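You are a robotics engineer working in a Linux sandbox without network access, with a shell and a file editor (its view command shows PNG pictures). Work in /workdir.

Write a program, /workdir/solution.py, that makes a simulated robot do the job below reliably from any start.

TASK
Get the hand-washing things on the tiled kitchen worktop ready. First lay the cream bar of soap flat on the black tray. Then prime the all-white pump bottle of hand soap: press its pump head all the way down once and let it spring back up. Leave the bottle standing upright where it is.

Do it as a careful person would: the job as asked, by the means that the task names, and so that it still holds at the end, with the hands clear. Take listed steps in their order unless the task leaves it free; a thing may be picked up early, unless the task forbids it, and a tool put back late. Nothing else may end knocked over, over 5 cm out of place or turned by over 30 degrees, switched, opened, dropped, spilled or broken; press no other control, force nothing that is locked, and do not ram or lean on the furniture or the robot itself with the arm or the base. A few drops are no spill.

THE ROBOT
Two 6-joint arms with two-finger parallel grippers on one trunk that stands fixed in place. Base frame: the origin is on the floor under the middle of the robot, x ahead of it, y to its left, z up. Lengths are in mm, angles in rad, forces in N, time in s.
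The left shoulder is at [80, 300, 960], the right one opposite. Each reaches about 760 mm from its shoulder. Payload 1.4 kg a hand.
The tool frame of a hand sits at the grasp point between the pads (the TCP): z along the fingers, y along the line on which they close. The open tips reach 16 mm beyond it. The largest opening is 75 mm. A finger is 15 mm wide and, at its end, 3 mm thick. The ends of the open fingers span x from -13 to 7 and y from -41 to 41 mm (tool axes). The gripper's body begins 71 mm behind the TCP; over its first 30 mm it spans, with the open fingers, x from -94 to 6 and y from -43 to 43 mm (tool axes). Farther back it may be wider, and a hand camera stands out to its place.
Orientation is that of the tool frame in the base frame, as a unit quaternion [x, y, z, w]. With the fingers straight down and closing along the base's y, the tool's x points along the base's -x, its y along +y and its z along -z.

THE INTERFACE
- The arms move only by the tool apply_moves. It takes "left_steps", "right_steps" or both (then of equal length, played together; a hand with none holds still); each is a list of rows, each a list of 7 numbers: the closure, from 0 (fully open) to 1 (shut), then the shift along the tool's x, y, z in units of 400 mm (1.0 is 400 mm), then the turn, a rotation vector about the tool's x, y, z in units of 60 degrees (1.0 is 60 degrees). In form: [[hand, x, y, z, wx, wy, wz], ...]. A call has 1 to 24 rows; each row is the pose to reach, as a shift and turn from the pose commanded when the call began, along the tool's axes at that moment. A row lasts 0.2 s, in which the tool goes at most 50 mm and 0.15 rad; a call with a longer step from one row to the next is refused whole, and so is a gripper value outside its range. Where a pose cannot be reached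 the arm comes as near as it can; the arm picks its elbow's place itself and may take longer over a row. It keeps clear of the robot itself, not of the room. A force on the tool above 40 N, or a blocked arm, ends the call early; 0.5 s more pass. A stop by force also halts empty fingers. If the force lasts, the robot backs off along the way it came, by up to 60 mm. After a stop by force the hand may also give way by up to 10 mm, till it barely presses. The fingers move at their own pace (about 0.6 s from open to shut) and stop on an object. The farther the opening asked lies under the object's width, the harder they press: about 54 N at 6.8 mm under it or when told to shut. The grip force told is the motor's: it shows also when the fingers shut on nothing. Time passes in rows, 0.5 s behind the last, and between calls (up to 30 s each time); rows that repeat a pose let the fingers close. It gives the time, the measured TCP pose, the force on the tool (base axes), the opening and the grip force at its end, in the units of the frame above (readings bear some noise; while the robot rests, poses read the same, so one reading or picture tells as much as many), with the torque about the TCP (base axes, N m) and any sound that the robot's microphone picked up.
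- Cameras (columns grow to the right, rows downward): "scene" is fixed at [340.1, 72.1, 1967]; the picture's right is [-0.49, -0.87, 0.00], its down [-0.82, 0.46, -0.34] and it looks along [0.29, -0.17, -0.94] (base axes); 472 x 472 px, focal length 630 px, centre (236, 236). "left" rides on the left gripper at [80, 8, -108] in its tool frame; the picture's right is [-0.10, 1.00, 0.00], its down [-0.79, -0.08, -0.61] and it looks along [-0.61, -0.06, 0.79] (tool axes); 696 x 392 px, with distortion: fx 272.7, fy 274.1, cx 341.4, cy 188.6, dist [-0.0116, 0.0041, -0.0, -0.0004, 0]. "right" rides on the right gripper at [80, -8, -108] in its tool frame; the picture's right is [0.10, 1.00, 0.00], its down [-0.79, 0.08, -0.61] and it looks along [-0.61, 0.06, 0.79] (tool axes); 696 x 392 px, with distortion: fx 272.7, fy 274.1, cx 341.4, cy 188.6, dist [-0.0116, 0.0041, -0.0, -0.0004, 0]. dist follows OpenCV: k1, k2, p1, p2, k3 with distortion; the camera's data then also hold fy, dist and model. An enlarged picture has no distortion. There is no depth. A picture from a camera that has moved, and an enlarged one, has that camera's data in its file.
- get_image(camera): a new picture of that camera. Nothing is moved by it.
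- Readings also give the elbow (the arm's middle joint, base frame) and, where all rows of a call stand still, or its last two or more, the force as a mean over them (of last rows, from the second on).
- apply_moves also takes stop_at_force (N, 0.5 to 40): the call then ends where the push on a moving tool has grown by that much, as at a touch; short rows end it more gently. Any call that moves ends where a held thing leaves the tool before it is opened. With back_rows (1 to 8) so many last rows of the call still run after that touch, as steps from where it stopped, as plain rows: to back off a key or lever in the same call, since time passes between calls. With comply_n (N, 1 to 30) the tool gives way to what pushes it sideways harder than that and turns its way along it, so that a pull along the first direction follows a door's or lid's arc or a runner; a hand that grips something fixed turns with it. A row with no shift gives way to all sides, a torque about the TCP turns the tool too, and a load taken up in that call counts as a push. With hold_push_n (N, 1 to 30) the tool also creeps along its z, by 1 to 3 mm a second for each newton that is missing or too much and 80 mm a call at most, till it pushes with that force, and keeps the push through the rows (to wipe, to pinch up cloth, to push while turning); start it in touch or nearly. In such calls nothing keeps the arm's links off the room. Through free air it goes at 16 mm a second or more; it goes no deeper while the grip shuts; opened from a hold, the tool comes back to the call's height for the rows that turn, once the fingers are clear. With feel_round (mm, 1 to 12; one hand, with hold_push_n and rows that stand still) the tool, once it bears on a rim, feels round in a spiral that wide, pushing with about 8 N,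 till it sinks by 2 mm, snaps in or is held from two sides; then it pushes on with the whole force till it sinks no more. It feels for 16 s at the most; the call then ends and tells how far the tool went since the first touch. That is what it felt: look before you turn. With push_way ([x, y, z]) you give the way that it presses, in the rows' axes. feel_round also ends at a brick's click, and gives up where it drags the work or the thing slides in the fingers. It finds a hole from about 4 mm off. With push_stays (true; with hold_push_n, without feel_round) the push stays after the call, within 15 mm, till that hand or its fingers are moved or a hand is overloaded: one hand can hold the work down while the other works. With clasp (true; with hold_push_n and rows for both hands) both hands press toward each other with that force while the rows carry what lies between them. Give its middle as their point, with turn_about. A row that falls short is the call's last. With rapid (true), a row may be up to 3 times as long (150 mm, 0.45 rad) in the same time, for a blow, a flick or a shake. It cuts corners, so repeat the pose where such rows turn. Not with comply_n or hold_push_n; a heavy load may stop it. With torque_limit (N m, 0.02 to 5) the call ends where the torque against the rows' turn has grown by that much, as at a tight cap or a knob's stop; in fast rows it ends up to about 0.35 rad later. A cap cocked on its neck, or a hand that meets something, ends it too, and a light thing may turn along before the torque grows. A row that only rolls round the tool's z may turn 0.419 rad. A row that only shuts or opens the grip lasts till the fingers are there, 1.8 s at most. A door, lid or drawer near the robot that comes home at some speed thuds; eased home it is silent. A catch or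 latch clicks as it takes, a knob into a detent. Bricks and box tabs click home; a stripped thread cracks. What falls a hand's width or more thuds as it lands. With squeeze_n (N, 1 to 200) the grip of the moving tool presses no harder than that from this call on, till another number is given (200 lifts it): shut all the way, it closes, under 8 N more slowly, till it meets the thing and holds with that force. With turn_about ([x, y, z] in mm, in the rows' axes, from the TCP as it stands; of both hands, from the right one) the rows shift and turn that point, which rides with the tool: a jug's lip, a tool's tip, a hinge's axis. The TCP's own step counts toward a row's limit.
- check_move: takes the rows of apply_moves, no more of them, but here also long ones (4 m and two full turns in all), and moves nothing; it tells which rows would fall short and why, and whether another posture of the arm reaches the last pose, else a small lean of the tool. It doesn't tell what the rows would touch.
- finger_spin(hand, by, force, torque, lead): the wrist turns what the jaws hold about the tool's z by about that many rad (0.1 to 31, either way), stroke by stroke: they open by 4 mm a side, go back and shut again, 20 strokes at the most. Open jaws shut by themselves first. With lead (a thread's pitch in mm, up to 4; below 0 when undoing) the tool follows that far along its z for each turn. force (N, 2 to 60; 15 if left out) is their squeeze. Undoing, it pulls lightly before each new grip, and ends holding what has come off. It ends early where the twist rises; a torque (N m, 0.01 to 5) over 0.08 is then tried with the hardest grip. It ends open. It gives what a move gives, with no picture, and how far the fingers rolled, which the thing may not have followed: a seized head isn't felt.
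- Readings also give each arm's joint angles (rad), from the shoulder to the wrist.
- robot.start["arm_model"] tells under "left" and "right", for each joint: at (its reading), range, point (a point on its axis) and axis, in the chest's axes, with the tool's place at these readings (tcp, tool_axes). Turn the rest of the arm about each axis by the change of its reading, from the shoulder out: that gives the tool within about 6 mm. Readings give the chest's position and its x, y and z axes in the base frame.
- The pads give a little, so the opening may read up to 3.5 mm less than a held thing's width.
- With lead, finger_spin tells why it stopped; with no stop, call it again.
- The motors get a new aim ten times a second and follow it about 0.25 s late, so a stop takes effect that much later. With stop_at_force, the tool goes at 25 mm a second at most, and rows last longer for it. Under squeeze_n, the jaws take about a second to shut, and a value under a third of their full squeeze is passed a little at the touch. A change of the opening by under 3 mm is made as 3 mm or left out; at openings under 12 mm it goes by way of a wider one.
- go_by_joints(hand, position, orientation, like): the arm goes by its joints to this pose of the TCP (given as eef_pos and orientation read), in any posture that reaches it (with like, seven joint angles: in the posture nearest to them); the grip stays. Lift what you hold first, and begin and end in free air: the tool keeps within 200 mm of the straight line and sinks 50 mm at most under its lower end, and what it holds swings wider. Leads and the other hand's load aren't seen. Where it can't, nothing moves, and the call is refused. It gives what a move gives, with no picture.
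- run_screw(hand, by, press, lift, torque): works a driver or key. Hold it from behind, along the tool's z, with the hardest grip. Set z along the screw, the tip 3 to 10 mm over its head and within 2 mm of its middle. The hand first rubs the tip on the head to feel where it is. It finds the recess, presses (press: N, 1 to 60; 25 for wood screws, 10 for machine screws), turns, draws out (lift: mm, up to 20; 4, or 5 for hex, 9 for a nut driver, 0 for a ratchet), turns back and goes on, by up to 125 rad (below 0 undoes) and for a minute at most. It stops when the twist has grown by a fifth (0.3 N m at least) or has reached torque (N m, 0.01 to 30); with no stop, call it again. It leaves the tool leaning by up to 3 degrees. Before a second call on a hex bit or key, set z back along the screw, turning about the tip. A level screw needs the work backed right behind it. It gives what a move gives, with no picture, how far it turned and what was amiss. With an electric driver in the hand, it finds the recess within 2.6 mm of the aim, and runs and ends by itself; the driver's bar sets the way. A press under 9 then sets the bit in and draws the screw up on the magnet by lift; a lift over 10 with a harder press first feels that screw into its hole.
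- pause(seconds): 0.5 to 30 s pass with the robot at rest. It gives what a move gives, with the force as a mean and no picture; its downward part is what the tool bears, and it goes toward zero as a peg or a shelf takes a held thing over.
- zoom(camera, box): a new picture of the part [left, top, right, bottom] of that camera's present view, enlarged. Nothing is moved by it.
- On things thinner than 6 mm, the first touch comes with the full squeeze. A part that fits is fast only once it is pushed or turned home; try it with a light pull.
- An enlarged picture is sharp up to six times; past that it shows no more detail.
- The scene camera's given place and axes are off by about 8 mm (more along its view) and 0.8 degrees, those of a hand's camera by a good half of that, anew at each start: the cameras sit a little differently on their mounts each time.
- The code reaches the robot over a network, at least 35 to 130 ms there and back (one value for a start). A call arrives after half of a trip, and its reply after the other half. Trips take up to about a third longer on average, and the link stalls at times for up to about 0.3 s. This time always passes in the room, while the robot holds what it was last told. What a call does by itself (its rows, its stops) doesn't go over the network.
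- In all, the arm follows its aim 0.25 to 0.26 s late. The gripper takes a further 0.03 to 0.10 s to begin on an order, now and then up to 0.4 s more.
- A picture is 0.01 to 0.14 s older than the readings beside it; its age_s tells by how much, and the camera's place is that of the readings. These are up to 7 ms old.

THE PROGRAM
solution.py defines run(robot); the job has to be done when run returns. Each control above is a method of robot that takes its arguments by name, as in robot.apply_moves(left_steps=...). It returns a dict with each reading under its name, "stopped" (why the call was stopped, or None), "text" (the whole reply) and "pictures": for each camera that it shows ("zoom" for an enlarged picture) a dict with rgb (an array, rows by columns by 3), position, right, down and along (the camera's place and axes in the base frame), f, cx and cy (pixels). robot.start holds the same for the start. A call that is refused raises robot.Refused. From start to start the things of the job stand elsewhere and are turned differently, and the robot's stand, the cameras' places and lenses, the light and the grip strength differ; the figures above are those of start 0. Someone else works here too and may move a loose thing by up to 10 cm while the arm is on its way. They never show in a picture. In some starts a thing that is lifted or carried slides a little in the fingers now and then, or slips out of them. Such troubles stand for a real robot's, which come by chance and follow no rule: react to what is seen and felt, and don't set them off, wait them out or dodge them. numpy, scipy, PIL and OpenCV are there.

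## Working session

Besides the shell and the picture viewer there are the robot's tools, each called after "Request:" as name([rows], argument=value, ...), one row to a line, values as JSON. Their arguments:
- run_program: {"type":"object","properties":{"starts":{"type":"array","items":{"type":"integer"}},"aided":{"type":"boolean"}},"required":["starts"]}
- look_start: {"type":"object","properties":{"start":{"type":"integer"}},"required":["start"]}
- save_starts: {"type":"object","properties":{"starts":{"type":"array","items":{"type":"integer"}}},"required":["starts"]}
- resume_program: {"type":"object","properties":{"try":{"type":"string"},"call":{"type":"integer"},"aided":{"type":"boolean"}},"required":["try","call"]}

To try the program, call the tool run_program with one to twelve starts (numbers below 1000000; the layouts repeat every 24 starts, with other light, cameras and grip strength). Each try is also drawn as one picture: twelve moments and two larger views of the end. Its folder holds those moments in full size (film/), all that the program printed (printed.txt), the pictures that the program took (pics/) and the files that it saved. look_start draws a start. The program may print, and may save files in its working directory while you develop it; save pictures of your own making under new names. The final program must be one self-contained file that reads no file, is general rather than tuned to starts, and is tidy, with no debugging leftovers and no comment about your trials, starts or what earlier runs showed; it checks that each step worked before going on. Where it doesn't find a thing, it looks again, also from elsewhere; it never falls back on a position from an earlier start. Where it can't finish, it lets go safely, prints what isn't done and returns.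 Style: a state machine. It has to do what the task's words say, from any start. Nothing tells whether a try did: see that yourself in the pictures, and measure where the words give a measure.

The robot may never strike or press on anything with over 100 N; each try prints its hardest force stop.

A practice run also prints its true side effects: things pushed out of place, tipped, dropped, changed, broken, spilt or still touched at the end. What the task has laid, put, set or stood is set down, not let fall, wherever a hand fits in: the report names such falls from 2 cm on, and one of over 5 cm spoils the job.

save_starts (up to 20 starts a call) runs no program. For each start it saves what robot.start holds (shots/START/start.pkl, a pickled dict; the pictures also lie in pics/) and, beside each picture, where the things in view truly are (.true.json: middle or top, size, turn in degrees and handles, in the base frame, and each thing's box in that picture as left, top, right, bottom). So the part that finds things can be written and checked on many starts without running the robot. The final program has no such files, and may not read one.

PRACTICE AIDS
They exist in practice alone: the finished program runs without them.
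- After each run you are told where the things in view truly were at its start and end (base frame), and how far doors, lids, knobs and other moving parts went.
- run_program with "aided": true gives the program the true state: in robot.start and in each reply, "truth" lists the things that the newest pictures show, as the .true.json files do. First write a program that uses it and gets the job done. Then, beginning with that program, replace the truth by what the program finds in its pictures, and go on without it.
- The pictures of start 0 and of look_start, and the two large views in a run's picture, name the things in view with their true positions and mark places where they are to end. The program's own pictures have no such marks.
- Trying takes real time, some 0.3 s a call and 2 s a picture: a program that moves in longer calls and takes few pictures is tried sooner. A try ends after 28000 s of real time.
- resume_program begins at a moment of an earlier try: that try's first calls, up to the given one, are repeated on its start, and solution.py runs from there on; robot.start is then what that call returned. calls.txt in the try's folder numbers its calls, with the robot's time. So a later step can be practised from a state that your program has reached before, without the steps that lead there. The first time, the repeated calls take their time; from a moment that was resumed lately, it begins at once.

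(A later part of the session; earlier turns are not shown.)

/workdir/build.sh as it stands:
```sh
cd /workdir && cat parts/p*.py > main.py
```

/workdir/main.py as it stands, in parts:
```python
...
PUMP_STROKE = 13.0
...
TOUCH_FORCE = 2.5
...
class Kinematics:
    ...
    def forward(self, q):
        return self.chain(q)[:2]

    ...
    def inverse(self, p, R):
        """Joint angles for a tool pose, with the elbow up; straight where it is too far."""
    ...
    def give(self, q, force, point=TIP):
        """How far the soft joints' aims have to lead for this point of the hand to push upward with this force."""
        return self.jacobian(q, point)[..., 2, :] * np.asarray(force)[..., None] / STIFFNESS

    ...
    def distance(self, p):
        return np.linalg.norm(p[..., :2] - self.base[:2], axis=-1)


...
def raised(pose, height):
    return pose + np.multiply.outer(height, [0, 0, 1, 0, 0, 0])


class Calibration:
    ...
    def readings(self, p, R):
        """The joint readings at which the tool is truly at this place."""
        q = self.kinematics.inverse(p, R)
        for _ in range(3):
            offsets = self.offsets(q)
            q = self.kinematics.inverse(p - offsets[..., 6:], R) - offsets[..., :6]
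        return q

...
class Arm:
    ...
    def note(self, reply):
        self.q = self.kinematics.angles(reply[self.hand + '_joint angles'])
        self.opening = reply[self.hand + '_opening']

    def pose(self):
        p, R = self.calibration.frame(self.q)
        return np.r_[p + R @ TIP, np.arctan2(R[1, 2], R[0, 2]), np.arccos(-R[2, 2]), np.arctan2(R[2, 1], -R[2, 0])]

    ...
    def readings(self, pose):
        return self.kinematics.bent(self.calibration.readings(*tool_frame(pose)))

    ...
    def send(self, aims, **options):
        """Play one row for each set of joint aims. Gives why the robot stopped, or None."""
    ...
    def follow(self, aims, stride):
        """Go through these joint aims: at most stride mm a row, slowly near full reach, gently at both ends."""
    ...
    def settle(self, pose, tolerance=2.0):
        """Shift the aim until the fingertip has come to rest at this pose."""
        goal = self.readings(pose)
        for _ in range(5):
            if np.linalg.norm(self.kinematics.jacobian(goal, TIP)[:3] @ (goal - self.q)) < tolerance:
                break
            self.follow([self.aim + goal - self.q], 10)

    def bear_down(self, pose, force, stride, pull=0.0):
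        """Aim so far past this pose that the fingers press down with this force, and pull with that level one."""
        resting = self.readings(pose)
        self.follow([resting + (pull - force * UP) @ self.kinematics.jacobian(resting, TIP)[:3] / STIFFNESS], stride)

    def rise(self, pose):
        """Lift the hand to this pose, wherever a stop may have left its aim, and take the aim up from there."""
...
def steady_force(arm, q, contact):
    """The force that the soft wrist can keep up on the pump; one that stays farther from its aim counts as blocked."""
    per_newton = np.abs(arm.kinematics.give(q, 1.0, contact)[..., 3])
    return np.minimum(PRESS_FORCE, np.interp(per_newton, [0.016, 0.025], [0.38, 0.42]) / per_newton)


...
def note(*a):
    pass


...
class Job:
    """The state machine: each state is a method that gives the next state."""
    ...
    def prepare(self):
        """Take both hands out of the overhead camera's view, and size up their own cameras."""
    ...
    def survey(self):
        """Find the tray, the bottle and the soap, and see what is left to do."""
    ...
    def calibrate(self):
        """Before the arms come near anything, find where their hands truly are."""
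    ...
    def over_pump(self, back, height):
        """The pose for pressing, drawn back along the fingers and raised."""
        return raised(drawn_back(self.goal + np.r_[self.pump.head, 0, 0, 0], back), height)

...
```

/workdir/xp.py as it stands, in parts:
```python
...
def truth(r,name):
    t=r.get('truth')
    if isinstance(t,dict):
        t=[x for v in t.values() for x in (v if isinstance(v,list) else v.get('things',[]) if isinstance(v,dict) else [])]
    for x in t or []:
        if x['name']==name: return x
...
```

```bash
cd /workdir && for f in exp_force.py exp_hold.py exp_peak.py exp_peak2.py; do echo "## $f"; cat $f; done; for d in runs/06[1-7]_*; do [ -f $d/trace.txt ] && grep -H '^M' $d/trace.txt | cut -c1-250; done | head -70
```

```text
## exp_force.py
import sys
sys.path.insert(0,'/workdir')
import dev,main
from main import *
def exp(robot):
    J=Job(robot); J.prepare(); J.survey(); J.calibrate(); J.survey(); J.aim(); J.touch()
    arm=J.arm; k=arm.kinematics; h=arm.hand
    touch,contact=arm.pose(),J.pump.contact; top=float(press_force(arm,arm.q,contact))
    dev.say('M plan top %.1f'%top,'q',np.degrees(arm.q),'dist %.0f'%k.distance(touch))
    def aims(F):
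        F=np.asarray(F,float); sunk=arm.readings(raised(touch,-np.minimum(F-TOUCH_FORCE,PUMP_STROKE-1)))
        return sunk+k.give(sunk,-F,contact)
    g=abs(k.give(arm.q,1.0,contact)[3]); last=TOUCH_FORCE
    for F in np.array([0.07,0.10,0.125])/g:
        st=arm.send(aims(np.r_[(last+F)/2,[F]*5])); last=F; r=robot.last
        dev.say('M static %.1f'%F,'pump',robot.truth['hand soap pump']['now'],'mean',r.get(h+'_mean force'),(st or '')[:20])
        if st: return
    st=arm.send(aims(np.linspace(last,TOUCH_FORCE,5)))
    F=np.interp(range(1,25),[0,9],[TOUCH_FORCE,top]); A=aims(F)
    p0,R0=k.forward(arm.aim); p,R=k.forward(k.bent(A))
    rows=np.c_[np.full(len(p),arm.closure),(p-p0)@R0/400,rotvec(R0.T@R)/(60*DEG)]
    dev.say('M check',robot.check_move(**{h+'_steps':rows.tolist()})['text'][:300].replace('\n',' | '))
    st=arm.send(A); r=robot.last
    dev.say('M held %.1f'%top,'mean',r.get(h+'_mean force'),'pump',robot.truth['hand soap pump']['now'],(st or '')[:20],(arm.pose()-touch)*dev.P6)
def run(robot):
    dev.run(robot,exp)
## exp_hold.py
import sys
sys.path.insert(0,'/workdir')
import dev,main
from main import *
def exp(robot):
    J=Job(robot); J.prepare(); J.survey(); J.calibrate(); J.survey(); J.aim()
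    arm,head=J.arm,J.pump.head; k=arm.kinematics
    side=np.sign(J.goal[3]-k.bearing(head)) or 1
    swing,tilt,beyond=combinations(side*np.arange(50,90,1),np.arange(88,95,2),[26,30])
    contact=np.c_[np.full(len(tilt),UNDERSIDE),0*tilt,TIP[2]-beyond]
    heading=k.bearing(head)+swing*DEG
    poses=poses_at(head+apply(attitude(heading,tilt*DEG),TIP-contact),heading,tilt*DEG)
    q=arm.readings(poses); ok=(k.slack(q)>0.04)&(J.layout.clearance(arm,raised(poses,-13),hand_balls(8),['pump'])>0)
    w=np.where(ok,np.abs(k.give(q,1.0,contact)).max(1),9); i=w.argmin()
    dev.say('plan',swing[i],tilt[i],beyond[i],0.15/w[i],np.degrees(q[i]))
    J.goal=poses[i]-np.r_[head,0,0,0]
    arm.move(J.over_pump(0,18),stride=10); arm.settle(J.over_pump(0,18),3); J.pump.sight(arm.picture())
    J.touch(); touch,contact=arm.pose(),J.pump.contact
    for F in (5,8,11,13,15,17,19,21,23):
        sunk=arm.readings(raised(touch,-min(F-TOUCH_FORCE,PUMP_STROKE-1)))
        aim=sunk+k.give(sunk,-F,contact)
        stopped=arm.send(np.linspace(arm.aim,aim,4)[[1,2,3,3,3]])
        r=robot.last; T=robot.truth
        dev.say('HOLD F',F,'pump',T['hand soap pump']['now'],'tilt',T['hand soap bottle']['tilt'],'dz %.1f'%(arm.pose()-touch)[2],'force',r[arm.hand+'_force'],'err',np.round(arm.aim-arm.q,3).tolist(),(stopped or '')[:40])
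        if stopped: break
    if not stopped: arm.bear_down(touch,TOUCH_FORCE,8)
    arm.rise(raised(touch,25))
def run(robot):
    dev.run(robot,exp)
## exp_peak.py
import sys
sys.path.insert(0,'/workdir')
import dev,main
from main import *
def exp(robot):
    J=Job(robot); J.prepare(); J.survey(); J.calibrate(); J.survey(); J.aim(); J.touch()
    arm=J.arm; k=arm.kinematics; h=arm.hand
    def stroke(G,tag,**o):
        touch,contact=arm.pose(),J.pump.contact; g=abs(k.give(arm.q,1.0,contact)[3]); F=np.maximum(np.array(G)/g,TOUCH_FORCE)
        sunk=arm.readings(raised(touch,-np.minimum(F-TOUCH_FORCE,PUMP_STROKE-1)))
        t0=robot.pause(seconds=0.5)['clock']
        st=arm.send(sunk+k.give(sunk,-F,contact),**o); r=robot.last
        far=[l[:110] for l in r['text'].split('\n') if 'reach' in l or 'short' in l]
        dev.say('M',tag,'F %.1f'%F.max(),'t %.2f'%(r['clock']-t0),len(F),(st or 'ok')[11:18],'mean',r.get(h+'_mean force'),(arm.pose()-touch)*dev.P6,dev.tr(robot,'hand soap bottle'),far)
        if st: arm.note(robot.pause(seconds=1))
        arm.rise(raised(touch,20)); arm.settle(J.over_pump(0,18),3); J.touch()
    up=np.linspace(0.06,0.42,9)[1:]; down=np.linspace(0.42,0.0,10)
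    for top,n in (0.60,1),(0.60,2),(0.60,3):
        stroke(np.r_[up,0.42,[top]*n,down],f'{top}x{n}',rapid=True)
    for top in 0.55,0.65:
        stroke(np.r_[up,0.42,[top]*8],f'{top} hold',rapid=True)
    arm.rise(raised(arm.pose(),25))
def run(robot):
    dev.run(robot,exp)
## exp_peak2.py
import sys
sys.path.insert(0,'/workdir')
import dev,main
from main import *
def exp(robot):
    J=Job(robot); J.prepare(); J.survey(); J.calibrate(); J.survey(); J.aim(); J.touch()
    arm=J.arm; k=arm.kinematics; h=arm.hand
    def stroke(base,top,cap,**o):
        touch,contact=arm.pose(),J.pump.contact; g=abs(k.give(arm.q,1.0,contact)[3])
        steady,peak=min(25,base/g),min(cap,top/g)
        F=np.interp(range(1,25),[0,9,11,12,13,24],[TOUCH_FORCE,steady,steady,peak,steady,TOUCH_FORCE])
        sunk=arm.readings(raised(touch,-np.minimum(F-TOUCH_FORCE,PUMP_STROKE-1)))
        t0=robot.pause(seconds=0.5)['clock']
        st=arm.send(sunk+k.give(sunk,-F,contact),**o); r=robot.last
        dev.say('M',base,top,'g %.4f'%g,'swing %.0f'%np.degrees(arm.q[4]),'F %.1f %.1f'%(steady,peak),'rad %.2f'%(peak*g),'t %.2f'%(r['clock']-t0),(st or 'ok')[11:18],(arm.pose()-touch)*dev.P6,dev.tr(robot,'hand soap bottle'))
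        if st: arm.note(robot.pause(seconds=1))
        arm.rise(raised(touch,20)); arm.settle(J.over_pump(0,18),3); J.touch()
    stroke(0.40,0.60,28,rapid=True)
    stroke(0.42,0.64,30,rapid=True)
    stroke(0.44,0.68,32,rapid=True)
    arm.rise(raised(arm.pose(),25))
def run(robot):
    dev.run(robot,exp)
runs/061_start2/trace.txt:M plan top 25.0 q [ 11.   38.4  76.7 -17.2  54.8   5.8] dist 612
runs/061_start2/trace.txt:M static 4.5 pump 2.1 mean [2.69, 0.38, 5.27] 
runs/061_start2/trace.txt:M static 6.4 pump 3.1 mean [1.89, 0.23, 6.77] 
runs/061_start2/trace.txt:M static 8.0 pump 4.2 mean [-1.17, -0.03, 7.83] 
runs/061_start2/trace.txt:M check every row is in reach
runs/061_start2/trace.txt:M held 25.0 mean [-4.46, -1.07, 21.37] pump 1.3 stopped in row 24 (r [ 0.2  0.   0.3 -0.   2.2  3.2]
runs/061_start21/trace.txt:M plan top 25.0 q [ 21.1  19.2 104.4 -32.4  57.    4.6] dist 564
runs/061_start21/trace.txt:M static 4.4 pump 1.4 mean [0.52, 0.3, 4.96] 
runs/061_start21/trace.txt:M static 6.3 pump 2.8 mean [1.33, 0.34, 6.73] 
runs/061_start21/trace.txt:M static 7.8 pump 4.3 mean [-0.83, -0.37, 7.23] 
runs/061_start21/trace.txt:M check every row is in reach
runs/061_start21/trace.txt:M held 25.0 mean [2.78, 0.77, 21.52] pump 2.8 stopped in row 24 (r [ 2.6  1.5 -2.8  0.2  1.9  3.3]
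runs/061_start2412/trace.txt:M plan top 25.0 q [  4.2  44.8  65.5 -14.6 -52.9  -0.8] dist 650
runs/061_start2412/trace.txt:M static 4.4 pump 2.3 mean [2.36, 0.51, 5.28] 
runs/061_start2412/trace.txt:M static 6.3 pump 3.7 mean [2.22, 0.24, 6.47] 
runs/061_start2412/trace.txt:M static 7.9 pump 5.1 mean [-0.48, -0.09, 7.56] 
runs/061_start2412/trace.txt:M check every row is in reach
runs/061_start2412/trace.txt:M held 25.0 mean [0.2, 0.03, 22.21] pump -0.0 stopped in row 24 (r [ 1.2  1.   2.3  0.   2.4 -3.6]
runs/061_start2420/trace.txt:M plan top 17.8 q [ 21.6  62.7  38.7 -15.6  -1.7   3.2] dist 772
runs/061_start2420/trace.txt:M static 2.8 pump 2.2 mean [-3.09, -1.26, 2.56] 
runs/061_start2420/trace.txt:M static 4.1 pump 2.7 mean [1.64, 0.73, 4.69] 
runs/061_start2420/trace.txt:M static 5.1 pump 3.8 mean [-1.28, -0.85, 4.7] 
runs/061_start2420/trace.txt:M check every row is in reach
runs/061_start2420/trace.txt:M held 17.8 mean [-0.81, -0.19, 16.92] pump 0.6 stopped in row 24 (r [-1.6  1.6  2.8  0.2  3.4  0.1]
runs/061_start2422/trace.txt:M plan top 17.9 q [  9.9  60.5  42.2 -19.4   2.7   3.4] dist 771
runs/061_start2422/trace.txt:M static 2.9 pump 1.3 mean [2.02, 0.19, 2.96] 
runs/061_start2422/trace.txt:M static 4.1 pump 2.4 mean [1.55, 0.14, 3.99] 
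runs/061_start2422/trace.txt:M static 5.1 pump 2.8 mean [5.79, 0.8, 5.42] 
runs/061_start2422/trace.txt:M check every row is in reach
runs/061_start2422/trace.txt:M held 17.9 mean [-2.25, -0.38, 16.53] pump 2.2 stopped in row 24 (r [-0.5 -0.5  2.7 -0.1  3.3 -0. ]
runs/061_start6/trace.txt:M plan top 25.0 q [ 27.2  21.6 101.9 -31.1  56.2   0.6] dist 574
runs/061_start6/trace.txt:M static 4.4 pump 1.9 mean [0.52, 0.27, 4.49] 
runs/061_start6/trace.txt:M static 6.3 pump 3.9 mean [-0.58, -0.55, 5.84] 
runs/061_start6/trace.txt:M static 7.9 pump 4.9 mean [0.28, -0.16, 7.74] 
runs/061_start6/trace.txt:M check every row is in reach
runs/061_start6/trace.txt:M held 25.0 mean [0.87, 0.11, 21.13] pump 3.7 stopped in row 24 (r [ 1.6  1.2 -2.6  0.1  1.9  3.6]
runs/062_start2/trace.txt:M 0.6x1 F 37.5 t 2.90 20 row 12  mean None [-0.6 -1.1 -2.3 -0.   1.8  2.8] [ 648. -308.  957. -167.    0.] []
runs/062_start2/trace.txt:M 0.6x2 F 38.2 t 2.70 21 row 11  mean None [ 1.2  0.4 -2.3  0.1  2.5  3.6] [ 649. -308.  958. -167.    1.] []
runs/062_start2/trace.txt:M 0.6x3 F 38.0 t 2.90 22 row 12  mean None [-3.8 -0.3 -3.7  0.1  2.   3.4] [ 652. -307.  958. -167.    2.] []
runs/062_start2/trace.txt:M 0.55 hold F 35.3 t 2.90 17 row 12  mean [4.27, 1.52, 34.41] [-1.6 -1.2  0.4  0.3  2.5  3.9] [ 649. -307.  957. -168.    0.] []
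runs/062_start2/trace.txt:M 0.65 hold F 41.5 t 2.80 17 row 12  mean [0.33, -1.76, 38.92] [ 3.3 -0.5 -2.1 -0.3  2.6  4.5] [ 656. -306.  959. -168.    5.] []
runs/062_start2420/trace.txt:M 0.6x1 F 24.4 t 4.60 20  mean None [-1.5 -0.3 -0.5 -0.  -0.2  0.3] [757. -18. 957. -78.   1.] []
runs/062_start2420/trace.txt:M 0.6x2 F 24.0 t 2.90 21 row 13  mean None [-2.2  3.6  0.1  0.4  3.2 -0.1] [763. -17. 959. -78.   4.] []
runs/062_start2420/trace.txt:M 0.6x3 F 24.2 t 3.00 22 row 13  mean None [-11.6   0.3  -1.    0.3   2.1  -0. ] [753. -19. 958. -77.   3.] []
runs/062_start2420/trace.txt:M 0.55 hold F 22.1 t 2.90 17 row 12  mean [-4.53, -1.45, 21.11] [1.9 3.5 3.8 0.2 4.2 0.7] [763. -16. 958. -78.   2.] []
runs/062_start2420/trace.txt:M 0.65 hold F 25.9 t 3.00 17 row 12  mean [-5.6, -1.55, 20.91] [-1.3  2.2  7.1  0.4  3.5  0. ] [770. -15. 958. -78.   3.] []
runs/062_start2422/trace.txt:M 0.6x1 F 24.6 t 4.60 20  mean None [ 0.9  0.2 -1.8 -0.   0.2  0. ] [ 805. -185.  957. -166.    0.] []
runs/062_start2422/trace.txt:M 0.6x2 F 24.2 t 3.00 21 row 13  mean None [ 1.1  0.2  2.5 -0.   4.   0. ] [ 812. -183.  959. -167.    5.] []
runs/062_start2422/trace.txt:M 0.6x3 F 24.5 t 3.00 22 row 12  mean None [-7.6 -0.3 -2.8  0.1  1.4  0.1] [ 803. -185.  957. -167.    1.] []
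runs/062_start2422/trace.txt:M 0.55 hold F 22.5 t 3.00 17 row 12  mean [6.53, 1.46, 22.76] [-9.4 -3.1  3.8 -0.1  3.9 -0.1] [ 806. -185.  958. -167.    1.] []
runs/062_start2422/trace.txt:M 0.65 hold F 26.5 t 3.00 17 row 12  mean [7.19, 0.99, 28.25] [-23.2  -5.1   3.1  -0.1   4.2   0.1] [ 795. -188.  959. -166.    6.] []
runs/064_start14/trace.txt:M 0.4 0.6 g 0.0196 swing 41 F 20.4 28.0 rad 0.55 t 5.40  [-3.1 -0.9 -1.  -0.3 -0.7 -0.4] [ 748. -109.  957. -100.    0.]
runs/064_start14/trace.txt:M 0.42 0.64 g 0.0193 swing 41 F 21.8 30.0 rad 0.58 t 5.40  [-2.3 -2.6  0.9 -0.1 -0.3 -0.3] [ 748. -108.  957. -100.    0.]
runs/064_start14/trace.txt:M 0.44 0.68 g 0.0193 swing 40 F 22.8 32.0 rad 0.62 t 3.30 row 14  [-0.2  4.6 -1.6  0.7  3.   3.1] [ 747. -108.  957. -100.    0.]
runs/064_start17/trace.txt:M 0.4 0.6 g 0.0219 swing 20 F 18.3 27.4 rad 0.60 t 5.40  [ 0.6  1.1  1.3 -0.1  0.7  0.4] [ 761. -166.  957.  152.    0.]
runs/064_start17/trace.txt:M 0.42 0.64 g 0.0224 swing 19 F 18.8 28.6 rad 0.64 t 5.60  [ 0.6 -0.6  1.   0.1  0.5  0.3] [ 761. -166.  957.  152.    0.]
runs/064_start17/trace.txt:M 0.44 0.68 g 0.0223 swing 19 F 19.7 30.5 rad 0.68 t 3.40 row 14  [-3.3  2.8  1.1  0.7  3.2  1.1] [ 762. -165.  957.  152.    0.]
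runs/064_start2/trace.txt:M 0.4 0.6 g 0.0156 swing 55 F 25.0 28.0 rad 0.44 t 5.40  [ 1.6 -1.4 -0.5 -0.3  0.6  0.8] [ 648. -309.  958. -167.    1.]
runs/064_start2/trace.txt:M 0.42 0.64 g 0.0159 swing 54 F 25.0 30.0 rad 0.48 t 3.40 row 14  [-0.2 -0.2 -0.5  0.1  1.9  2.8] [ 648. -309.  957. -167.    0.]
runs/064_start2/trace.txt:M 0.44 0.68 g 0.0158 swing 55 F 25.0 32.0 rad 0.51 t 3.30 row 14  [ 0.2 -2.2  0.9 -0.4  2.6  3. ] [ 649. -308.  957. -168.    0.]
runs/064_start20/trace.txt:M 0.4 0.6 g 0.0245 swing -1 F 16.3 24.5 rad 0.60 t 5.40  [-0.8 -0.  -0.9 -0.   0.7  0.4] [758. -18. 957. -78.   0.]
runs/064_start20/trace.txt:M 0.42 0.64 g 0.0247 swing -1 F 17.0 25.9 rad 0.64 t 5.40  [-2.1 -0.8 -0.1  0.  -0.5  0. ] [757. -18. 957. -78.   1.]
runs/064_start20/trace.txt:M 0.44 0.68 g 0.0247 swing -2 F 17.8 27.6 rad 0.68 t 5.40  [-2.7  0.1 -0.4  0.3 -0.2  0.3] [756. -18. 957. -77.   1.]
runs/064_start22/trace.txt:M 0.4 0.6 g 0.0244 swing 3 F 16.4 24.6 rad 0.60 t 5.40  [-0.7 -0.9  0.9 -0.1  0.1  0. ] [ 806. -185.  957. -166.    0.]
runs/064_start22/trace.txt:M 0.42 0.64 g 0.0246 swing 3 F 17.0 26.0 rad 0.64 t 5.40  [-0.6  0.2 -1.1  0.1  0.3 -0.1] [ 806. -185.  957. -166.    0.]
runs/064_start22/trace.txt:M 0.44 0.68 g 0.0244 swing 4 F 18.0 27.9 rad 0.68 t 3.30 row 14  [-2.3  1.9  5.  -0.   3.4  0. ] [ 804. -185.  957. -166.    1.]
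runs/064_start23/trace.txt:M 0.4 0.6 g 0.0186 swing 44 F 21.5 28.0 rad 0.52 t 3.30 row 14  [-0.1  0.4  3.4  0.2  2.2  2.1] [ 720. -138.  957.  -82.    0.]
runs/064_start23/trace.txt:M 0.42 0.64 g 0.0185 swing 44 F 22.7 30.0 rad 0.56 t 3.30 row 14  [2.1 1.8 3.  0.2 2.6 3. ] [ 720. -138.  957.  -82.    0.]
runs/064_start23/trace.txt:M 0.44 0.68 g 0.0186 swing 43 F 23.7 32.0 rad 0.59 t 3.30 row 14  [0.1 0.6 7.2 1.2 2.9 3.5] [ 719. -138.  957.  -81.    0.]
runs/067_start2/trace.txt:M fine 0.10:3.2mm/7N/e0.101 0.11:3.9mm/7N/e0.104 0.12:4.7mm/7N/e0.117 0.13:5.3mm/8N/e0.133 0.14:5.7mm/10N/e0.152 0.16:6.1mm/10N/e0.166 0.17:-0.0mm/1N/e0.175 row 2 (right hand): the arm was blocked (hand on 
```

```bash
cd /workdir && sh build.sh && cat > exp_need.py <<'EOF'
import sys
sys.path.insert(0,'/workdir')
import dev,main,pickle
from main import *
def exp(robot):
    J=Job(robot); J.prepare(); J.survey(); J.calibrate(); J.survey(); J.aim(); J.touch()
    arm=J.arm; k=arm.kinematics; h=arm.hand; out={'stairs':[]}
    depth=lambda: robot.truth['hand soap pump']['now']
    def height(contact):
        p,R=k.forward(arm.q); return (p+R@contact)[2]
    def aims(touch,contact,F):
        F=np.asarray(F,float); sunk=arm.readings(raised(touch,-np.minimum(F-TOUCH_FORCE,PUMP_STROKE-1)))
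        return sunk+k.give(sunk,-F,contact)
    def again(touch):
        arm.rise(raised(touch,20)); arm.settle(J.over_pump(0,18),3); J.touch()
    def up(contact):
        R=k.forward(arm.q)[1]
        rows=[[arm.closure,*(R.T@[0,0,z]/400),0,0,0] for z in (8,16,24,32,40,45,45,45)]
        arm.note(robot.apply_moves(**{h+'_steps':rows}))
        p,R=k.forward(arm.aim); arm.aim=k.inverse(p+[0,0,45],R)
        return height(contact)
    for rep in range(2):
        touch,contact=arm.pose(),J.pump.contact; g=abs(k.give(arm.q,1.0,contact)[3]); S=[]
        for G in np.linspace(TOUCH_FORCE*g+0.012,0.15,8):
            aim=aims(touch,contact,[G/g])[0]
            st=arm.send(arm.aim+np.outer([0.5,1,1,1],aim-arm.aim))
            if st: break
            S.append((G/g,depth(),(aim-arm.q)[3],robot.last[h+'_mean force'][2],height(contact),g))
        out['stairs'].append(np.array(S))
        if st: arm.note(robot.pause(seconds=1))
        else: arm.bear_down(touch,TOUCH_FORCE,20)
        again(touch)
    # control: the aim set to where the hand would be with the pump at the bottom
    touch,contact=arm.pose(),J.pump.contact; d0,z0=depth(),height(contact)
    arm.follow([arm.readings(raised(touch,d0-PUMP_STROKE))],10)
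    out['control']=up(contact)-(z0+d0)
    again(touch)
    touch,contact=arm.pose(),J.pump.contact; d0,z0=depth(),height(contact)
    steady=float(steady_force(arm,arm.q,contact)); g=abs(k.give(arm.q,1.0,contact)[3])
    A=aims(touch,contact,np.interp(range(1,14),[0,9],[TOUCH_FORCE,steady]))
    st=arm.send(A); r=robot.last
    out.update(steady=steady,g=g,mean=r.get(h+'_mean force'),stop=st,left=depth(),dist=float(k.distance(touch)),text=r['text'])
    out['held']=up(contact)-(z0+d0)
    pickle.dump(out,open('need.pkl','wb'))
    arm.rise(raised(touch,25))
def run(robot):
    dev.run(robot,exp)
EOF
cp exp_need.py solution.py
```

```text
(no output)
```

Request:
run_program(starts=[4812,4813,4814,4815,4816,4817,4818,4819,4820,4821,4822,4823], aided=true)

```text
start 4812: the program ran to its end; ended at 128 s after 106 calls; force stops 0; side effects: none; picture: runs/069_start4812/film.png
truly, at the start (base frame, mm): bar of soap middle [632.0, 170.0, 892.0], turned 79.0 degrees; tea tray top [685.0, -177.0, 885.0], turned 114.0 degrees; hand soap pump middle [668.0, -139.0, 1050.0], slid to -0.0 (shut 0.0, open 13.0); left burner knob middle [507.0, -430.0, 780.0], turned to -0.0 degrees (shut 0.0, open 150.0); rear burner knob middle [507.0, -430.0, 700.0], turned to -0.0 degrees (shut 0.0, open 150.0); lacquer tray middle [685.0, -177.0, 889.0], turned 114.0 degrees; hand soap bottle middle [665.0, -131.0, 957.0], turned 24.0 degrees; chopstick drawer middle [702.0, -61.0, 767.0], slid to 0.0 (shut 0.0, open 400.0); right sink cupboard door middle [523.0, 448.0, 505.0], turned to 0.0 degrees (shut 0.0, open 100.0); fish grill drawer middle [602.0, -655.0, 704.0], slid to 0.0 (shut 0.0, open 320.0)
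truly, at the end (base frame, mm): bar of soap middle [632.0, 170.0, 892.0], turned 79.0 degrees; tea tray top [685.0, -177.0, 885.0], turned 114.0 degrees; hand soap pump middle [668.0, -139.0, 1050.0], slid to -0.0 (shut 0.0, open 13.0); hand soap bottle middle [665.0, -131.0, 957.0], turned 24.0 degrees; lacquer tray middle [685.0, -177.0, 889.0], turned 114.0 degrees; chopstick drawer middle [702.0, -61.0, 767.0], slid to 0.0 (shut 0.0, open 400.0)
truly, parts that move: hand soap pump slides from 0 (shut) to 13 (open) mm: -0 at the start, -0 to 6.8 on the way, -0 at the end; left burner knob turns from 0 (shut) to 150 (open) degrees: -0 at the start, -0 to -0 on the way, -0 at the end; rear burner knob turns from 0 (shut) to 150 (open) degrees: -0 at the start, -0 to -0 on the way, -0 at the end; chopstick drawer slides from 0 (shut) to 400 (open) mm: 0 at the start, 0 to 0 on the way, 0 at the end; right sink cupboard door turns from 0 (shut) to 100 (open) degrees: 0 at the start, 0 to 0 on the way, 0 at the end; fish grill drawer slides from 0 (shut) to 320 (open) mm: 0 at the start, 0 to 0 on the way, 0 at the end

start 4813: the program ran to its end; ended at 134 s after 111 calls; force stops 0; side effects: none; picture: runs/069_start4813/film.png
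truly, at the start (base frame, mm): bar of soap middle [658.0, 71.0, 892.0], turned 37.0 degrees; tea tray top [687.0, -121.0, 885.0], turned -180.0 degrees; hand soap pump middle [645.0, -121.0, 1050.0], slid to -0.0 (shut 0.0, open 13.0); rear burner knob middle [507.0, -430.0, 700.0], turned to 0.0 degrees (shut 0.0, open 150.0); hand soap bottle middle [637.0, -121.0, 957.0], turned 90.0 degrees; lacquer tray middle [687.0, -121.0, 889.0], turned -180.0 degrees; chopstick drawer middle [702.0, -61.0, 767.0], slid to 0.0 (shut 0.0, open 400.0); right sink cupboard door middle [523.0, 448.0, 505.0], turned to 0.0 degrees (shut 0.0, open 100.0); fish grill drawer middle [602.0, -655.0, 704.0], slid to 0.0 (shut 0.0, open 320.0)
truly, at the end (base frame, mm): bar of soap middle [658.0, 71.0, 892.0], turned 37.0 degrees; hand soap pump middle [645.0, -121.0, 1050.0], slid to -0.0 (shut 0.0, open 13.0); hand soap bottle middle [637.0, -121.0, 957.0], turned 90.0 degrees; lacquer tray middle [687.0, -121.0, 889.0], turned -180.0 degrees; chopstick drawer middle [702.0, -61.0, 767.0], slid to 0.0 (shut 0.0, open 400.0)
truly, parts that move: hand soap pump slides from 0 (shut) to 13 (open) mm: -0 at the start, -0 to 6.5 on the way, -0 at the end; rear burner knob turns from 0 (shut) to 150 (open) degrees: 0 at the start, 0 to 0 on the way, 0 at the end; chopstick drawer slides from 0 (shut) to 400 (open) mm: 0 at the start, 0 to 0 on the way, 0 at the end; right sink cupboard door turns from 0 (shut) to 100 (open) degrees: 0 at the start, 0 to 0 on the way, 0 at the end; fish grill drawer slides from 0 (shut) to 320 (open) mm: 0 at the start, 0 to 0 on the way, 0 at the end; left burner knob turns from 0 (shut) to 150 (open) degrees: 0 at the start, 0 to 0 on the way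, 0 at the end

start 4814: the program ran to its end; ended at 116 s after 92 calls; force stops 2, the hardest at 40 N; side effects: hand soap pump is still touched; picture: runs/069_start4814/film.png
truly, at the start (base frame, mm): bar of soap middle [765.0, 109.0, 892.0], turned -111.0 degrees; tea tray top [699.0, -100.0, 885.0], turned -10.0 degrees; hand soap pump middle [740.0, -107.0, 1050.0], slid to -0.0 (shut 0.0, open 13.0); left burner knob middle [507.0, -430.0, 780.0], turned to 0.0 degrees (shut 0.0, open 150.0); rear burner knob middle [507.0, -430.0, 700.0], turned to 0.0 degrees (shut 0.0, open 150.0); lacquer tray middle [699.0, -100.0, 889.0], turned -10.0 degrees; chopstick drawer middle [702.0, -61.0, 767.0], slid to 0.0 (shut 0.0, open 400.0); hand soap bottle middle [748.0, -108.0, 957.0], turned -100.0 degrees; right sink cupboard door middle [523.0, 448.0, 505.0], turned to 0.0 degrees (shut 0.0, open 100.0); fish grill drawer middle [602.0, -655.0, 704.0], slid to 0.0 (shut 0.0, open 320.0)
truly, at the end (base frame, mm): bar of soap middle [765.0, 109.0, 892.0], turned -111.0 degrees; hand soap pump middle [740.0, -107.0, 1050.0], slid to -0.0 (shut 0.0, open 13.0); hand soap bottle middle [748.0, -108.0, 957.0], turned -100.0 degrees; lacquer tray middle [699.0, -100.0, 889.0], turned -10.0 degrees; chopstick drawer middle [702.0, -61.0, 767.0], slid to 0.0 (shut 0.0, open 400.0); kettle plug middle [1161.0, -50.0, 985.0], turned -90.0 degrees; kettle cord middle [1195.0, -86.0, 1067.0]
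truly, parts that move: hand soap pump slides from 0 (shut) to 13 (open) mm: -0 at the start, -0 to 6.7 on the way, -0 at the end; left burner knob turns from 0 (shut) to 150 (open) degrees: 0 at the start, 0 to 0 on the way, 0 at the end; rear burner knob turns from 0 (shut) to 150 (open) degrees: 0 at the start, 0 to 0 on the way, 0 at the end; chopstick drawer slides from 0 (shut) to 400 (open) mm: 0 at the start, 0 to 0 on the way, 0 at the end; right sink cupboard door turns from 0 (shut) to 100 (open) degrees: 0 at the start, 0 to 0 on the way, 0 at the end; fish grill drawer slides from 0 (shut) to 320 (open) mm: 0 at the start, 0 to 0 on the way, 0 at the end
ne 880, in move
    self.follow(aims + self.sag(goals), stride)
    ~~~~~~~~~~~^^^^^^^^^^^^^^^^^^^^^^^^^^^^^^^^
  File "/workdir/main.py", line 867, in follow
    raise Trouble(f'the {self.hand} arm {stopped}')
main.Trouble: the right arm stopped in row 2 (right hand): the force on the tool passed its limit at 40 N (the readings are from after the stop); the commanded pose is now the measured one

start 4815: the program ran to its end; ended at 118 s after 98 calls; force stops 0; side effects: none; picture: runs/069_start4815/film.png
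truly, at the start (base frame, mm): bar of soap middle [587.0, 75.0, 892.0], turned 114.0 degrees; tea tray top [742.0, -166.0, 885.0], turned 110.0 degrees; hand soap pump middle [728.0, -127.0, 1050.0], slid to -0.0 (shut 0.0, open 13.0); left burner knob middle [507.0, -480.0, 780.0], turned to 0.0 degrees (shut 0.0, open 150.0); rear burner knob middle [507.0, -480.0, 700.0], turned to -0.0 degrees (shut 0.0, open 150.0); lacquer tray middle [742.0, -166.0, 889.0], turned 110.0 degrees; chopstick drawer middle [702.0, -111.0, 767.0], slid to 0.0 (shut 0.0, open 400.0); hand soap bottle middle [725.0, -119.0, 957.0], turned 20.0 degrees; right sink cupboard door middle [523.0, 398.0, 505.0], turned to 0.0 degrees (shut 0.0, open 100.0)
truly, at the end (base frame, mm): bar of soap middle [587.0, 75.0, 892.0], turned 114.0 degrees; tea tray top [742.0, -166.0, 885.0], turned 110.0 degrees; hand soap pump middle [728.0, -127.0, 1050.0], slid to -0.0 (shut 0.0, open 13.0); hand soap bottle middle [725.0, -119.0, 957.0], turned 20.0 degrees; lacquer tray middle [742.0, -166.0, 889.0], turned 110.0 degrees; chopstick drawer middle [702.0, -111.0, 767.0], slid to 0.0 (shut 0.0, open 400.0)
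truly, parts that move: hand soap pump slides from 0 (shut) to 13 (open) mm: -0 at the start, -0 to 5.7 on the way, -0 at the end; left burner knob turns from 0 (shut) to 150 (open) degrees: 0 at the start, 0 to 0 on the way, 0 at the end; rear burner knob turns from 0 (shut) to 150 (open) degrees: -0 at the start, -0 to -0 on the way, -0 at the end; chopstick drawer slides from 0 (shut) to 400 (open) mm: 0 at the start, 0 to 0 on the way, 0 at the end; right sink cupboard door turns from 0 (shut) to 100 (open) degrees: 0 at the start, 0 to 0 on the way, 0 at the end

start 4816: the program ran to its end; ended at 119 s after 97 calls; force stops 0; side effects: none; picture: runs/069_start4816/film.png
truly, at the start (base frame, mm): bar of soap middle [623.0, 64.0, 892.0], turned 139.0 degrees; tea tray top [739.0, -241.0, 885.0], turned 87.0 degrees; hand soap pump middle [741.0, -199.0, 1050.0], slid to -0.0 (shut 0.0, open 13.0); left burner knob middle [507.0, -430.0, 780.0], turned to -0.0 degrees (shut 0.0, open 150.0); rear burner knob middle [507.0, -430.0, 700.0], turned to -0.0 degrees (shut 0.0, open 150.0); lacquer tray middle [739.0, -241.0, 889.0], turned 87.0 degrees; hand soap bottle middle [742.0, -191.0, 957.0], turned -3.0 degrees; chopstick drawer middle [702.0, -61.0, 767.0], slid to 0.0 (shut 0.0, open 400.0); right sink cupboard door middle [523.0, 448.0, 505.0], turned to 0.0 degrees (shut 0.0, open 100.0); fish grill drawer middle [602.0, -655.0, 704.0], slid to 0.0 (shut 0.0, open 320.0)
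truly, at the end (base frame, mm): bar of soap middle [623.0, 64.0, 892.0], turned 139.0 degrees; tea tray top [739.0, -241.0, 885.0], turned 87.0 degrees; hand soap pump middle [741.0, -199.0, 1050.0], slid to -0.0 (shut 0.0, open 13.0); hand soap bottle middle [741.0, -191.0, 957.0], turned -3.0 degrees; lacquer tray middle [739.0, -241.0, 889.0], turned 87.0 degrees; chopstick drawer middle [702.0, -61.0, 767.0], slid to 0.0 (shut 0.0, open 400.0); kettle plug middle [1161.0, -50.0, 985.0], turned -90.0 degrees
truly, parts that move: hand soap pump slides from 0 (shut) to 13 (open) mm: -0 at the start, -0 to 5.3 on the way, -0 at the end; left burner knob turns from 0 (shut) to 150 (open) degrees: -0 at the start, -0 to -0 on the way, -0 at the end; rear burner knob turns from 0 (shut) to 150 (open) degrees: -0 at the start, -0 to -0 on the way, -0 at the end; chopstick drawer slides from 0 (shut) to 400 (open) mm: 0 at the start, 0 to 0 on the way, 0 at the end; right sink cupboard door turns from 0 (shut) to 100 (open) degrees: 0 at the start, 0 to 0 on the way, 0 at the end; fish grill drawer slides from 0 (shut) to 320 (open) mm: 0 at the start, 0 to 0 on the way, 0 at the end

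start 4817: the program ran to its end; ended at 122 s after 95 calls; force stops 0; side effects: none; picture: runs/069_start4817/film.png
truly, at the start (base frame, mm): bar of soap middle [576.0, 88.0, 892.0], turned 91.0 degrees; tea tray top [783.0, -122.0, 885.0], turned -117.0 degrees; hand soap pump middle [764.0, -159.0, 1050.0], slid to -0.0 (shut 0.0, open 13.0); left burner knob middle [507.0, -480.0, 780.0], turned to 0.0 degrees (shut 0.0, open 150.0); rear burner knob middle [507.0, -480.0, 700.0], turned to 0.0 degrees (shut 0.0, open 150.0); chopstick drawer middle [702.0, -111.0, 767.0], slid to 0.0 (shut 0.0, open 400.0); hand soap bottle middle [760.0, -166.0, 957.0], turned 153.0 degrees; right sink cupboard door middle [523.0, 398.0, 505.0], turned to 0.0 degrees (shut 0.0, open 100.0); lacquer tray middle [783.0, -122.0, 889.0], turned -117.0 degrees
truly, at the end (base frame, mm): bar of soap middle [576.0, 88.0, 892.0], turned 91.0 degrees; tea tray top [783.0, -122.0, 885.0], turned -117.0 degrees; hand soap pump middle [765.0, -159.0, 1050.0], slid to -0.0 (shut 0.0, open 13.0); hand soap bottle middle [761.0, -167.0, 957.0], turned 152.0 degrees; lacquer tray middle [783.0, -122.0, 889.0], turned -117.0 degrees; chopstick drawer middle [702.0, -111.0, 767.0], slid to 0.0 (shut 0.0, open 400.0); kettle cord middle [1195.0, -136.0, 1067.0]
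truly, parts that move: hand soap pump slides from 0 (shut) to 13 (open) mm: -0 at the start, -0 to 3.8 on the way, -0 at the end; left burner knob turns from 0 (shut) to 150 (open) degrees: 0 at the start, 0 to 0 on the way, 0 at the end; rear burner knob turns from 0 (shut) to 150 (open) degrees: 0 at the start, 0 to 0 on the way, 0 at the end; chopstick drawer slides from 0 (shut) to 400 (open) mm: 0 at the start, 0 to 0 on the way, 0 at the end; right sink cupboard door turns from 0 (shut) to 100 (open) degrees: 0 at the start, 0 to 0 on the way, 0 at the end

start 4818: the program ran to its end; ended at 132 s after 107 calls; force stops 0; side effects: none; picture: runs/069_start4818/film.png
truly, at the start (base frame, mm): bar of soap middle [627.0, -74.0, 892.0], turned -48.0 degrees; tea tray top [653.0, -277.0, 886.0], turned -177.0 degrees; hand soap pump middle [612.0, -279.0, 1051.0], slid to -0.0 (shut 0.0, open 13.0); left burner knob middle [507.0, -430.0, 780.0], turned to 0.0 degrees (shut 0.0, open 150.0); hand soap bottle middle [603.0, -280.0, 958.0], turned 93.0 degrees; rear burner knob middle [507.0, -430.0, 700.0], turned to 0.0 degrees (shut 0.0, open 150.0); lacquer tray middle [653.0, -277.0, 890.0], turned -177.0 degrees; chopstick drawer middle [702.0, -61.0, 767.0], slid to 0.0 (shut 0.0, open 400.0); right sink cupboard door middle [523.0, 448.0, 505.0], turned to 0.0 degrees (shut 0.0, open 100.0); fish grill drawer middle [602.0, -655.0, 704.0], slid to 0.0 (shut 0.0, open 320.0)
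truly, at the end (base frame, mm): bar of soap middle [627.0, -74.0, 892.0], turned -48.0 degrees; tea tray top [653.0, -277.0, 886.0], turned -177.0 degrees; hand soap pump middle [611.0, -279.0, 1051.0], slid to -0.0 (shut 0.0, open 13.0); hand soap bottle middle [603.0, -280.0, 958.0], turned 93.0 degrees; lacquer tray middle [653.0, -277.0, 890.0], turned -177.0 degrees; chopstick drawer middle [702.0, -61.0, 767.0], slid to 0.0 (shut 0.0, open 400.0)
truly, parts that move: hand soap pump slides from 0 (shut) to 13 (open) mm: -0 at the start, -0 to 6.1 on the way, -0 at the end; left burner knob turns from 0 (shut) to 150 (open) degrees: 0 at the start, 0 to 0 on the way, 0 at the end; rear burner knob turns from 0 (shut) to 150 (open) degrees: 0 at the start, 0 to 0 on the way, 0 at the end; chopstick drawer slides from 0 (shut) to 400 (open) mm: 0 at the start, 0 to 0 on the way, 0 at the end; right sink cupboard door turns from 0 (shut) to 100 (open) degrees: 0 at the start, 0 to 0 on the way, 0 at the end; fish grill drawer slides from 0 (shut) to 320 (open) mm: 0 at the start, 0 to 0 on the way, 0 at the end

start 4819: the program ran to its end; ended at 122 s after 102 calls; force stops 0; side effects: none; picture: runs/069_start4819/film.png
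truly, at the start (base frame, mm): bar of soap middle [681.0, 184.0, 894.0], turned -147.0 degrees; tea tray top [659.0, -89.0, 886.0], turned 153.0 degrees; hand soap pump middle [622.0, -70.0, 1051.0], slid to -0.0 (shut 0.0, open 13.0); left burner knob middle [507.0, -430.0, 780.0], turned to 0.0 degrees (shut 0.0, open 150.0); rear burner knob middle [507.0, -430.0, 700.0], turned to 0.0 degrees (shut 0.0, open 150.0); hand soap bottle middle [615.0, -67.0, 958.0], turned 63.0 degrees; lacquer tray middle [659.0, -89.0, 890.0], turned 153.0 degrees; chopstick drawer middle [702.0, -61.0, 767.0], slid to 0.0 (shut 0.0, open 400.0); right sink cupboard door middle [523.0, 448.0, 505.0], turned to 0.0 degrees (shut 0.0, open 100.0); fish grill drawer middle [602.0, -655.0, 704.0], slid to 0.0 (shut 0.0, open 320.0)
truly, at the end (base frame, mm): bar of soap middle [681.0, 184.0, 894.0], turned -147.0 degrees; tea tray top [659.0, -89.0, 886.0], turned 153.0 degrees; hand soap pump middle [622.0, -70.0, 1051.0], slid to -0.0 (shut 0.0, open 13.0); hand soap bottle middle [615.0, -66.0, 958.0], turned 63.0 degrees; lacquer tray middle [659.0, -89.0, 890.0], turned 153.0 degrees; chopstick drawer middle [702.0, -61.0, 767.0], slid to 0.0 (shut 0.0, open 400.0)
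truly, parts that move: hand soap pump slides from 0 (shut) to 13 (open) mm: -0 at the start, -0 to 6.8 on the way, -0 at the end; left burner knob turns from 0 (shut) to 150 (open) degrees: 0 at the start, 0 to 0 on the way, 0 at the end; rear burner knob turns from 0 (shut) to 150 (open) degrees: 0 at the start, 0 to 0 on the way, 0 at the end; chopstick drawer slides from 0 (shut) to 400 (open) mm: 0 at the start, 0 to 0 on the way, 0 at the end; right sink cupboard door turns from 0 (shut) to 100 (open) degrees: 0 at the start, 0 to 0 on the way, 0 at the end; fish grill drawer slides from 0 (shut) to 320 (open) mm: 0 at the start, 0 to 0 on the way, 0 at the end

start 4820: the program ran to its end; ended at 131 s after 95 calls; force stops 0; side effects: none; picture: runs/069_start4820/film.png
truly, at the start (base frame, mm): bar of soap middle [691.0, 161.0, 892.0], turned 72.0 degrees; tea tray top [709.0, -28.0, 885.0], turned 12.0 degrees; hand soap pump middle [750.0, -19.0, 1050.0], slid to -0.0 (shut 0.0, open 13.0); left burner knob middle [507.0, -430.0, 780.0], turned to 0.0 degrees (shut 0.0, open 150.0); rear burner knob middle [507.0, -430.0, 700.0], turned to 0.0 degrees (shut 0.0, open 150.0); chopstick drawer middle [702.0, -61.0, 767.0], slid to 0.0 (shut 0.0, open 400.0); lacquer tray middle [709.0, -28.0, 889.0], turned 12.0 degrees; right sink cupboard door middle [523.0, 448.0, 505.0], turned to 0.0 degrees (shut 0.0, open 100.0); fish grill drawer middle [602.0, -655.0, 704.0], slid to 0.0 (shut 0.0, open 320.0)
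truly, at the end (base frame, mm): bar of soap middle [691.0, 161.0, 892.0], turned 72.0 degrees; tea tray top [709.0, -28.0, 885.0], turned 12.0 degrees; hand soap pump middle [750.0, -19.0, 1050.0], slid to -0.0 (shut 0.0, open 13.0); hand soap bottle middle [758.0, -17.0, 957.0], turned -78.0 degrees; lacquer tray middle [709.0, -28.0, 889.0], turned 12.0 degrees; chopstick drawer middle [702.0, -61.0, 767.0], slid to 0.0 (shut 0.0, open 400.0); kettle cord middle [1195.0, -86.0, 1067.0]
truly, parts that move: hand soap pump slides from 0 (shut) to 13 (open) mm: -0 at the start, -0 to 4.7 on the way, -0 at the end; left burner knob turns from 0 (shut) to 150 (open) degrees: 0 at the start, 0 to 0 on the way, 0 at the end; rear burner knob turns from 0 (shut) to 150 (open) degrees: 0 at the start, 0 to 0 on the way, 0 at the end; chopstick drawer slides from 0 (shut) to 400 (open) mm: 0 at the start, 0 to 0 on the way, 0 at the end; right sink cupboard door turns from 0 (shut) to 100 (open) degrees: 0 at the start, 0 to 0 on the way, 0 at the end; fish grill drawer slides from 0 (shut) to 320 (open) mm: 0 at the start, 0 to 0 on the way, 0 at the end

start 4821: the program ran to its end; ended at 138 s after 109 calls; force stops 0; side effects: none; picture: runs/069_start4821/film.png
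truly, at the start (base frame, mm): bar of soap middle [626.0, 120.0, 892.0], turned -63.0 degrees; tea tray top [633.0, -220.0, 886.0], turned -155.0 degrees; hand soap pump middle [596.0, -238.0, 1051.0], slid to -0.0 (shut 0.0, open 13.0); left burner knob middle [507.0, -430.0, 780.0], turned to 0.0 degrees (shut 0.0, open 150.0); hand soap bottle middle [588.0, -241.0, 958.0], turned 115.0 degrees; lacquer tray middle [633.0, -220.0, 890.0], turned -155.0 degrees; rear burner knob middle [507.0, -430.0, 700.0], turned to 0.0 degrees (shut 0.0, open 150.0); chopstick drawer middle [702.0, -61.0, 767.0], slid to 0.0 (shut 0.0, open 400.0); right sink cupboard door middle [523.0, 448.0, 505.0], turned to 0.0 degrees (shut 0.0, open 100.0); fish grill drawer middle [602.0, -655.0, 704.0], slid to 0.0 (shut 0.0, open 320.0)
truly, at the end (base frame, mm): bar of soap middle [626.0, 120.0, 892.0], turned -63.0 degrees; tea tray top [633.0, -220.0, 886.0], turned -155.0 degrees; hand soap pump middle [595.0, -238.0, 1051.0], slid to -0.0 (shut 0.0, open 13.0); hand soap bottle middle [588.0, -242.0, 958.0], turned 115.0 degrees; lacquer tray middle [633.0, -220.0, 890.0], turned -155.0 degrees; chopstick drawer middle [702.0, -61.0, 767.0], slid to 0.0 (shut 0.0, open 400.0); rear burner knob middle [507.0, -430.0, 700.0], turned to 0.0 degrees (shut 0.0, open 150.0)
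truly, parts that move: hand soap pump slides from 0 (shut) to 13 (open) mm: -0 at the start, -0 to 6 on the way, -0 at the end; left burner knob turns from 0 (shut) to 150 (open) degrees: 0 at the start, 0 to 0 on the way, 0 at the end; rear burner knob turns from 0 (shut) to 150 (open) degrees: 0 at the start, 0 to 0 on the way, 0 at the end; chopstick drawer slides from 0 (shut) to 400 (open) mm: 0 at the start, 0 to 0 on the way, 0 at the end; right sink cupboard door turns from 0 (shut) to 100 (open) degrees: 0 at the start, 0 to 0 on the way, 0 at the end; fish grill drawer slides from 0 (shut) to 320 (open) mm: 0 at the start, 0 to 0 on the way, 0 at the end

start 4822: the program ran to its end; ended at 134 s after 98 calls; force stops 0; side effects: none; picture: runs/069_start4822/film.png
truly, at the start (base frame, mm): bar of soap middle [688.0, 101.0, 892.0], turned -12.0 degrees; tea tray top [794.0, -136.0, 885.0], turned -77.0 degrees; hand soap pump middle [804.0, -177.0, 1050.0], slid to -0.0 (shut 0.0, open 13.0); left burner knob middle [507.0, -480.0, 780.0], turned to 0.0 degrees (shut 0.0, open 150.0); rear burner knob middle [507.0, -480.0, 700.0], turned to -0.0 degrees (shut 0.0, open 150.0); chopstick drawer middle [702.0, -111.0, 767.0], slid to 0.0 (shut 0.0, open 400.0); right sink cupboard door middle [523.0, 398.0, 505.0], turned to 0.0 degrees (shut 0.0, open 100.0); lacquer tray middle [794.0, -136.0, 889.0], turned -77.0 degrees; hand soap bottle middle [806.0, -185.0, 957.0], turned -166.0 degrees
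truly, at the end (base frame, mm): bar of soap middle [688.0, 101.0, 892.0], turned -12.0 degrees; tea tray top [794.0, -136.0, 885.0], turned -76.0 degrees; hand soap pump middle [804.0, -177.0, 1050.0], slid to -0.0 (shut 0.0, open 13.0); hand soap bottle middle [806.0, -185.0, 957.0], turned -167.0 degrees; lacquer tray middle [794.0, -136.0, 889.0], turned -76.0 degrees; chopstick drawer middle [702.0, -111.0, 767.0], slid to 0.0 (shut 0.0, open 400.0); kettle plug middle [1161.0, -100.0, 985.0], turned -90.0 degrees; kettle cord middle [1195.0, -136.0, 1067.0]
truly, parts that move: hand soap pump slides from 0 (shut) to 13 (open) mm: -0 at the start, -0 to 3.4 on the way, -0 at the end; left burner knob turns from 0 (shut) to 150 (open) degrees: 0 at the start, 0 to 0 on the way, 0 at the end; rear burner knob turns from 0 (shut) to 150 (open) degrees: -0 at the start, -0 to -0 on the way, -0 at the end; chopstick drawer slides from 0 (shut) to 400 (open) mm: 0 at the start, 0 to 0 on the way, 0 at the end; right sink cupboard door turns from 0 (shut) to 100 (open) degrees: 0 at the start, 0 to 0 on the way, 0 at the end

start 4823: the program ran to its end; ended at 128 s after 105 calls; force stops 0; side effects: none; picture: runs/069_start4823/film.png
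truly, at the start (base frame, mm): bar of soap middle [635.0, 108.0, 892.0], turned -119.0 degrees; tea tray top [670.0, -145.0, 886.0], turned 8.0 degrees; hand soap pump middle [712.0, -139.0, 1051.0], slid to -0.0 (shut 0.0, open 13.0); left burner knob middle [507.0, -430.0, 780.0], turned to 0.0 degrees (shut 0.0, open 150.0); rear burner knob middle [507.0, -430.0, 700.0], turned to 0.0 degrees (shut 0.0, open 150.0); lacquer tray middle [670.0, -145.0, 890.0], turned 8.0 degrees; hand soap bottle middle [720.0, -138.0, 957.0], turned -82.0 degrees; chopstick drawer middle [702.0, -61.0, 767.0], slid to 0.0 (shut 0.0, open 400.0); right sink cupboard door middle [523.0, 448.0, 505.0], turned to 0.0 degrees (shut 0.0, open 100.0); fish grill drawer middle [602.0, -655.0, 704.0], slid to 0.0 (shut 0.0, open 320.0)
truly, at the end (base frame, mm): bar of soap middle [635.0, 108.0, 892.0], turned -119.0 degrees; tea tray top [670.0, -145.0, 886.0], turned 8.0 degrees; hand soap pump middle [712.0, -139.0, 1051.0], slid to -0.0 (shut 0.0, open 13.0); hand soap bottle middle [719.0, -138.0, 957.0], turned -83.0 degrees; lacquer tray middle [670.0, -145.0, 890.0], turned 8.0 degrees; chopstick drawer middle [702.0, -61.0, 767.0], slid to 0.0 (shut 0.0, open 400.0); kettle plug middle [1161.0, -50.0, 985.0], turned -90.0 degrees
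truly, parts that move: hand soap pump slides from 0 (shut) to 13 (open) mm: -0 at the start, -0 to 4.2 on the way, -0 at the end; left burner knob turns from 0 (shut) to 150 (open) degrees: 0 at the start, 0 to 0 on the way, 0 at the end; rear burner knob turns from 0 (shut) to 150 (open) degrees: 0 at the start, 0 to 0 on the way, 0 at the end; chopstick drawer slides from 0 (shut) to 400 (open) mm: 0 at the start, 0 to 0 on the way, 0 at the end; right sink cupboard door turns from 0 (shut) to 100 (open) degrees: 0 at the start, 0 to 0 on the way, 0 at the end; fish grill drawer slides from 0 (shut) to 320 (open) mm: 0 at the start, 0 to 0 on the way, 0 at the end
```

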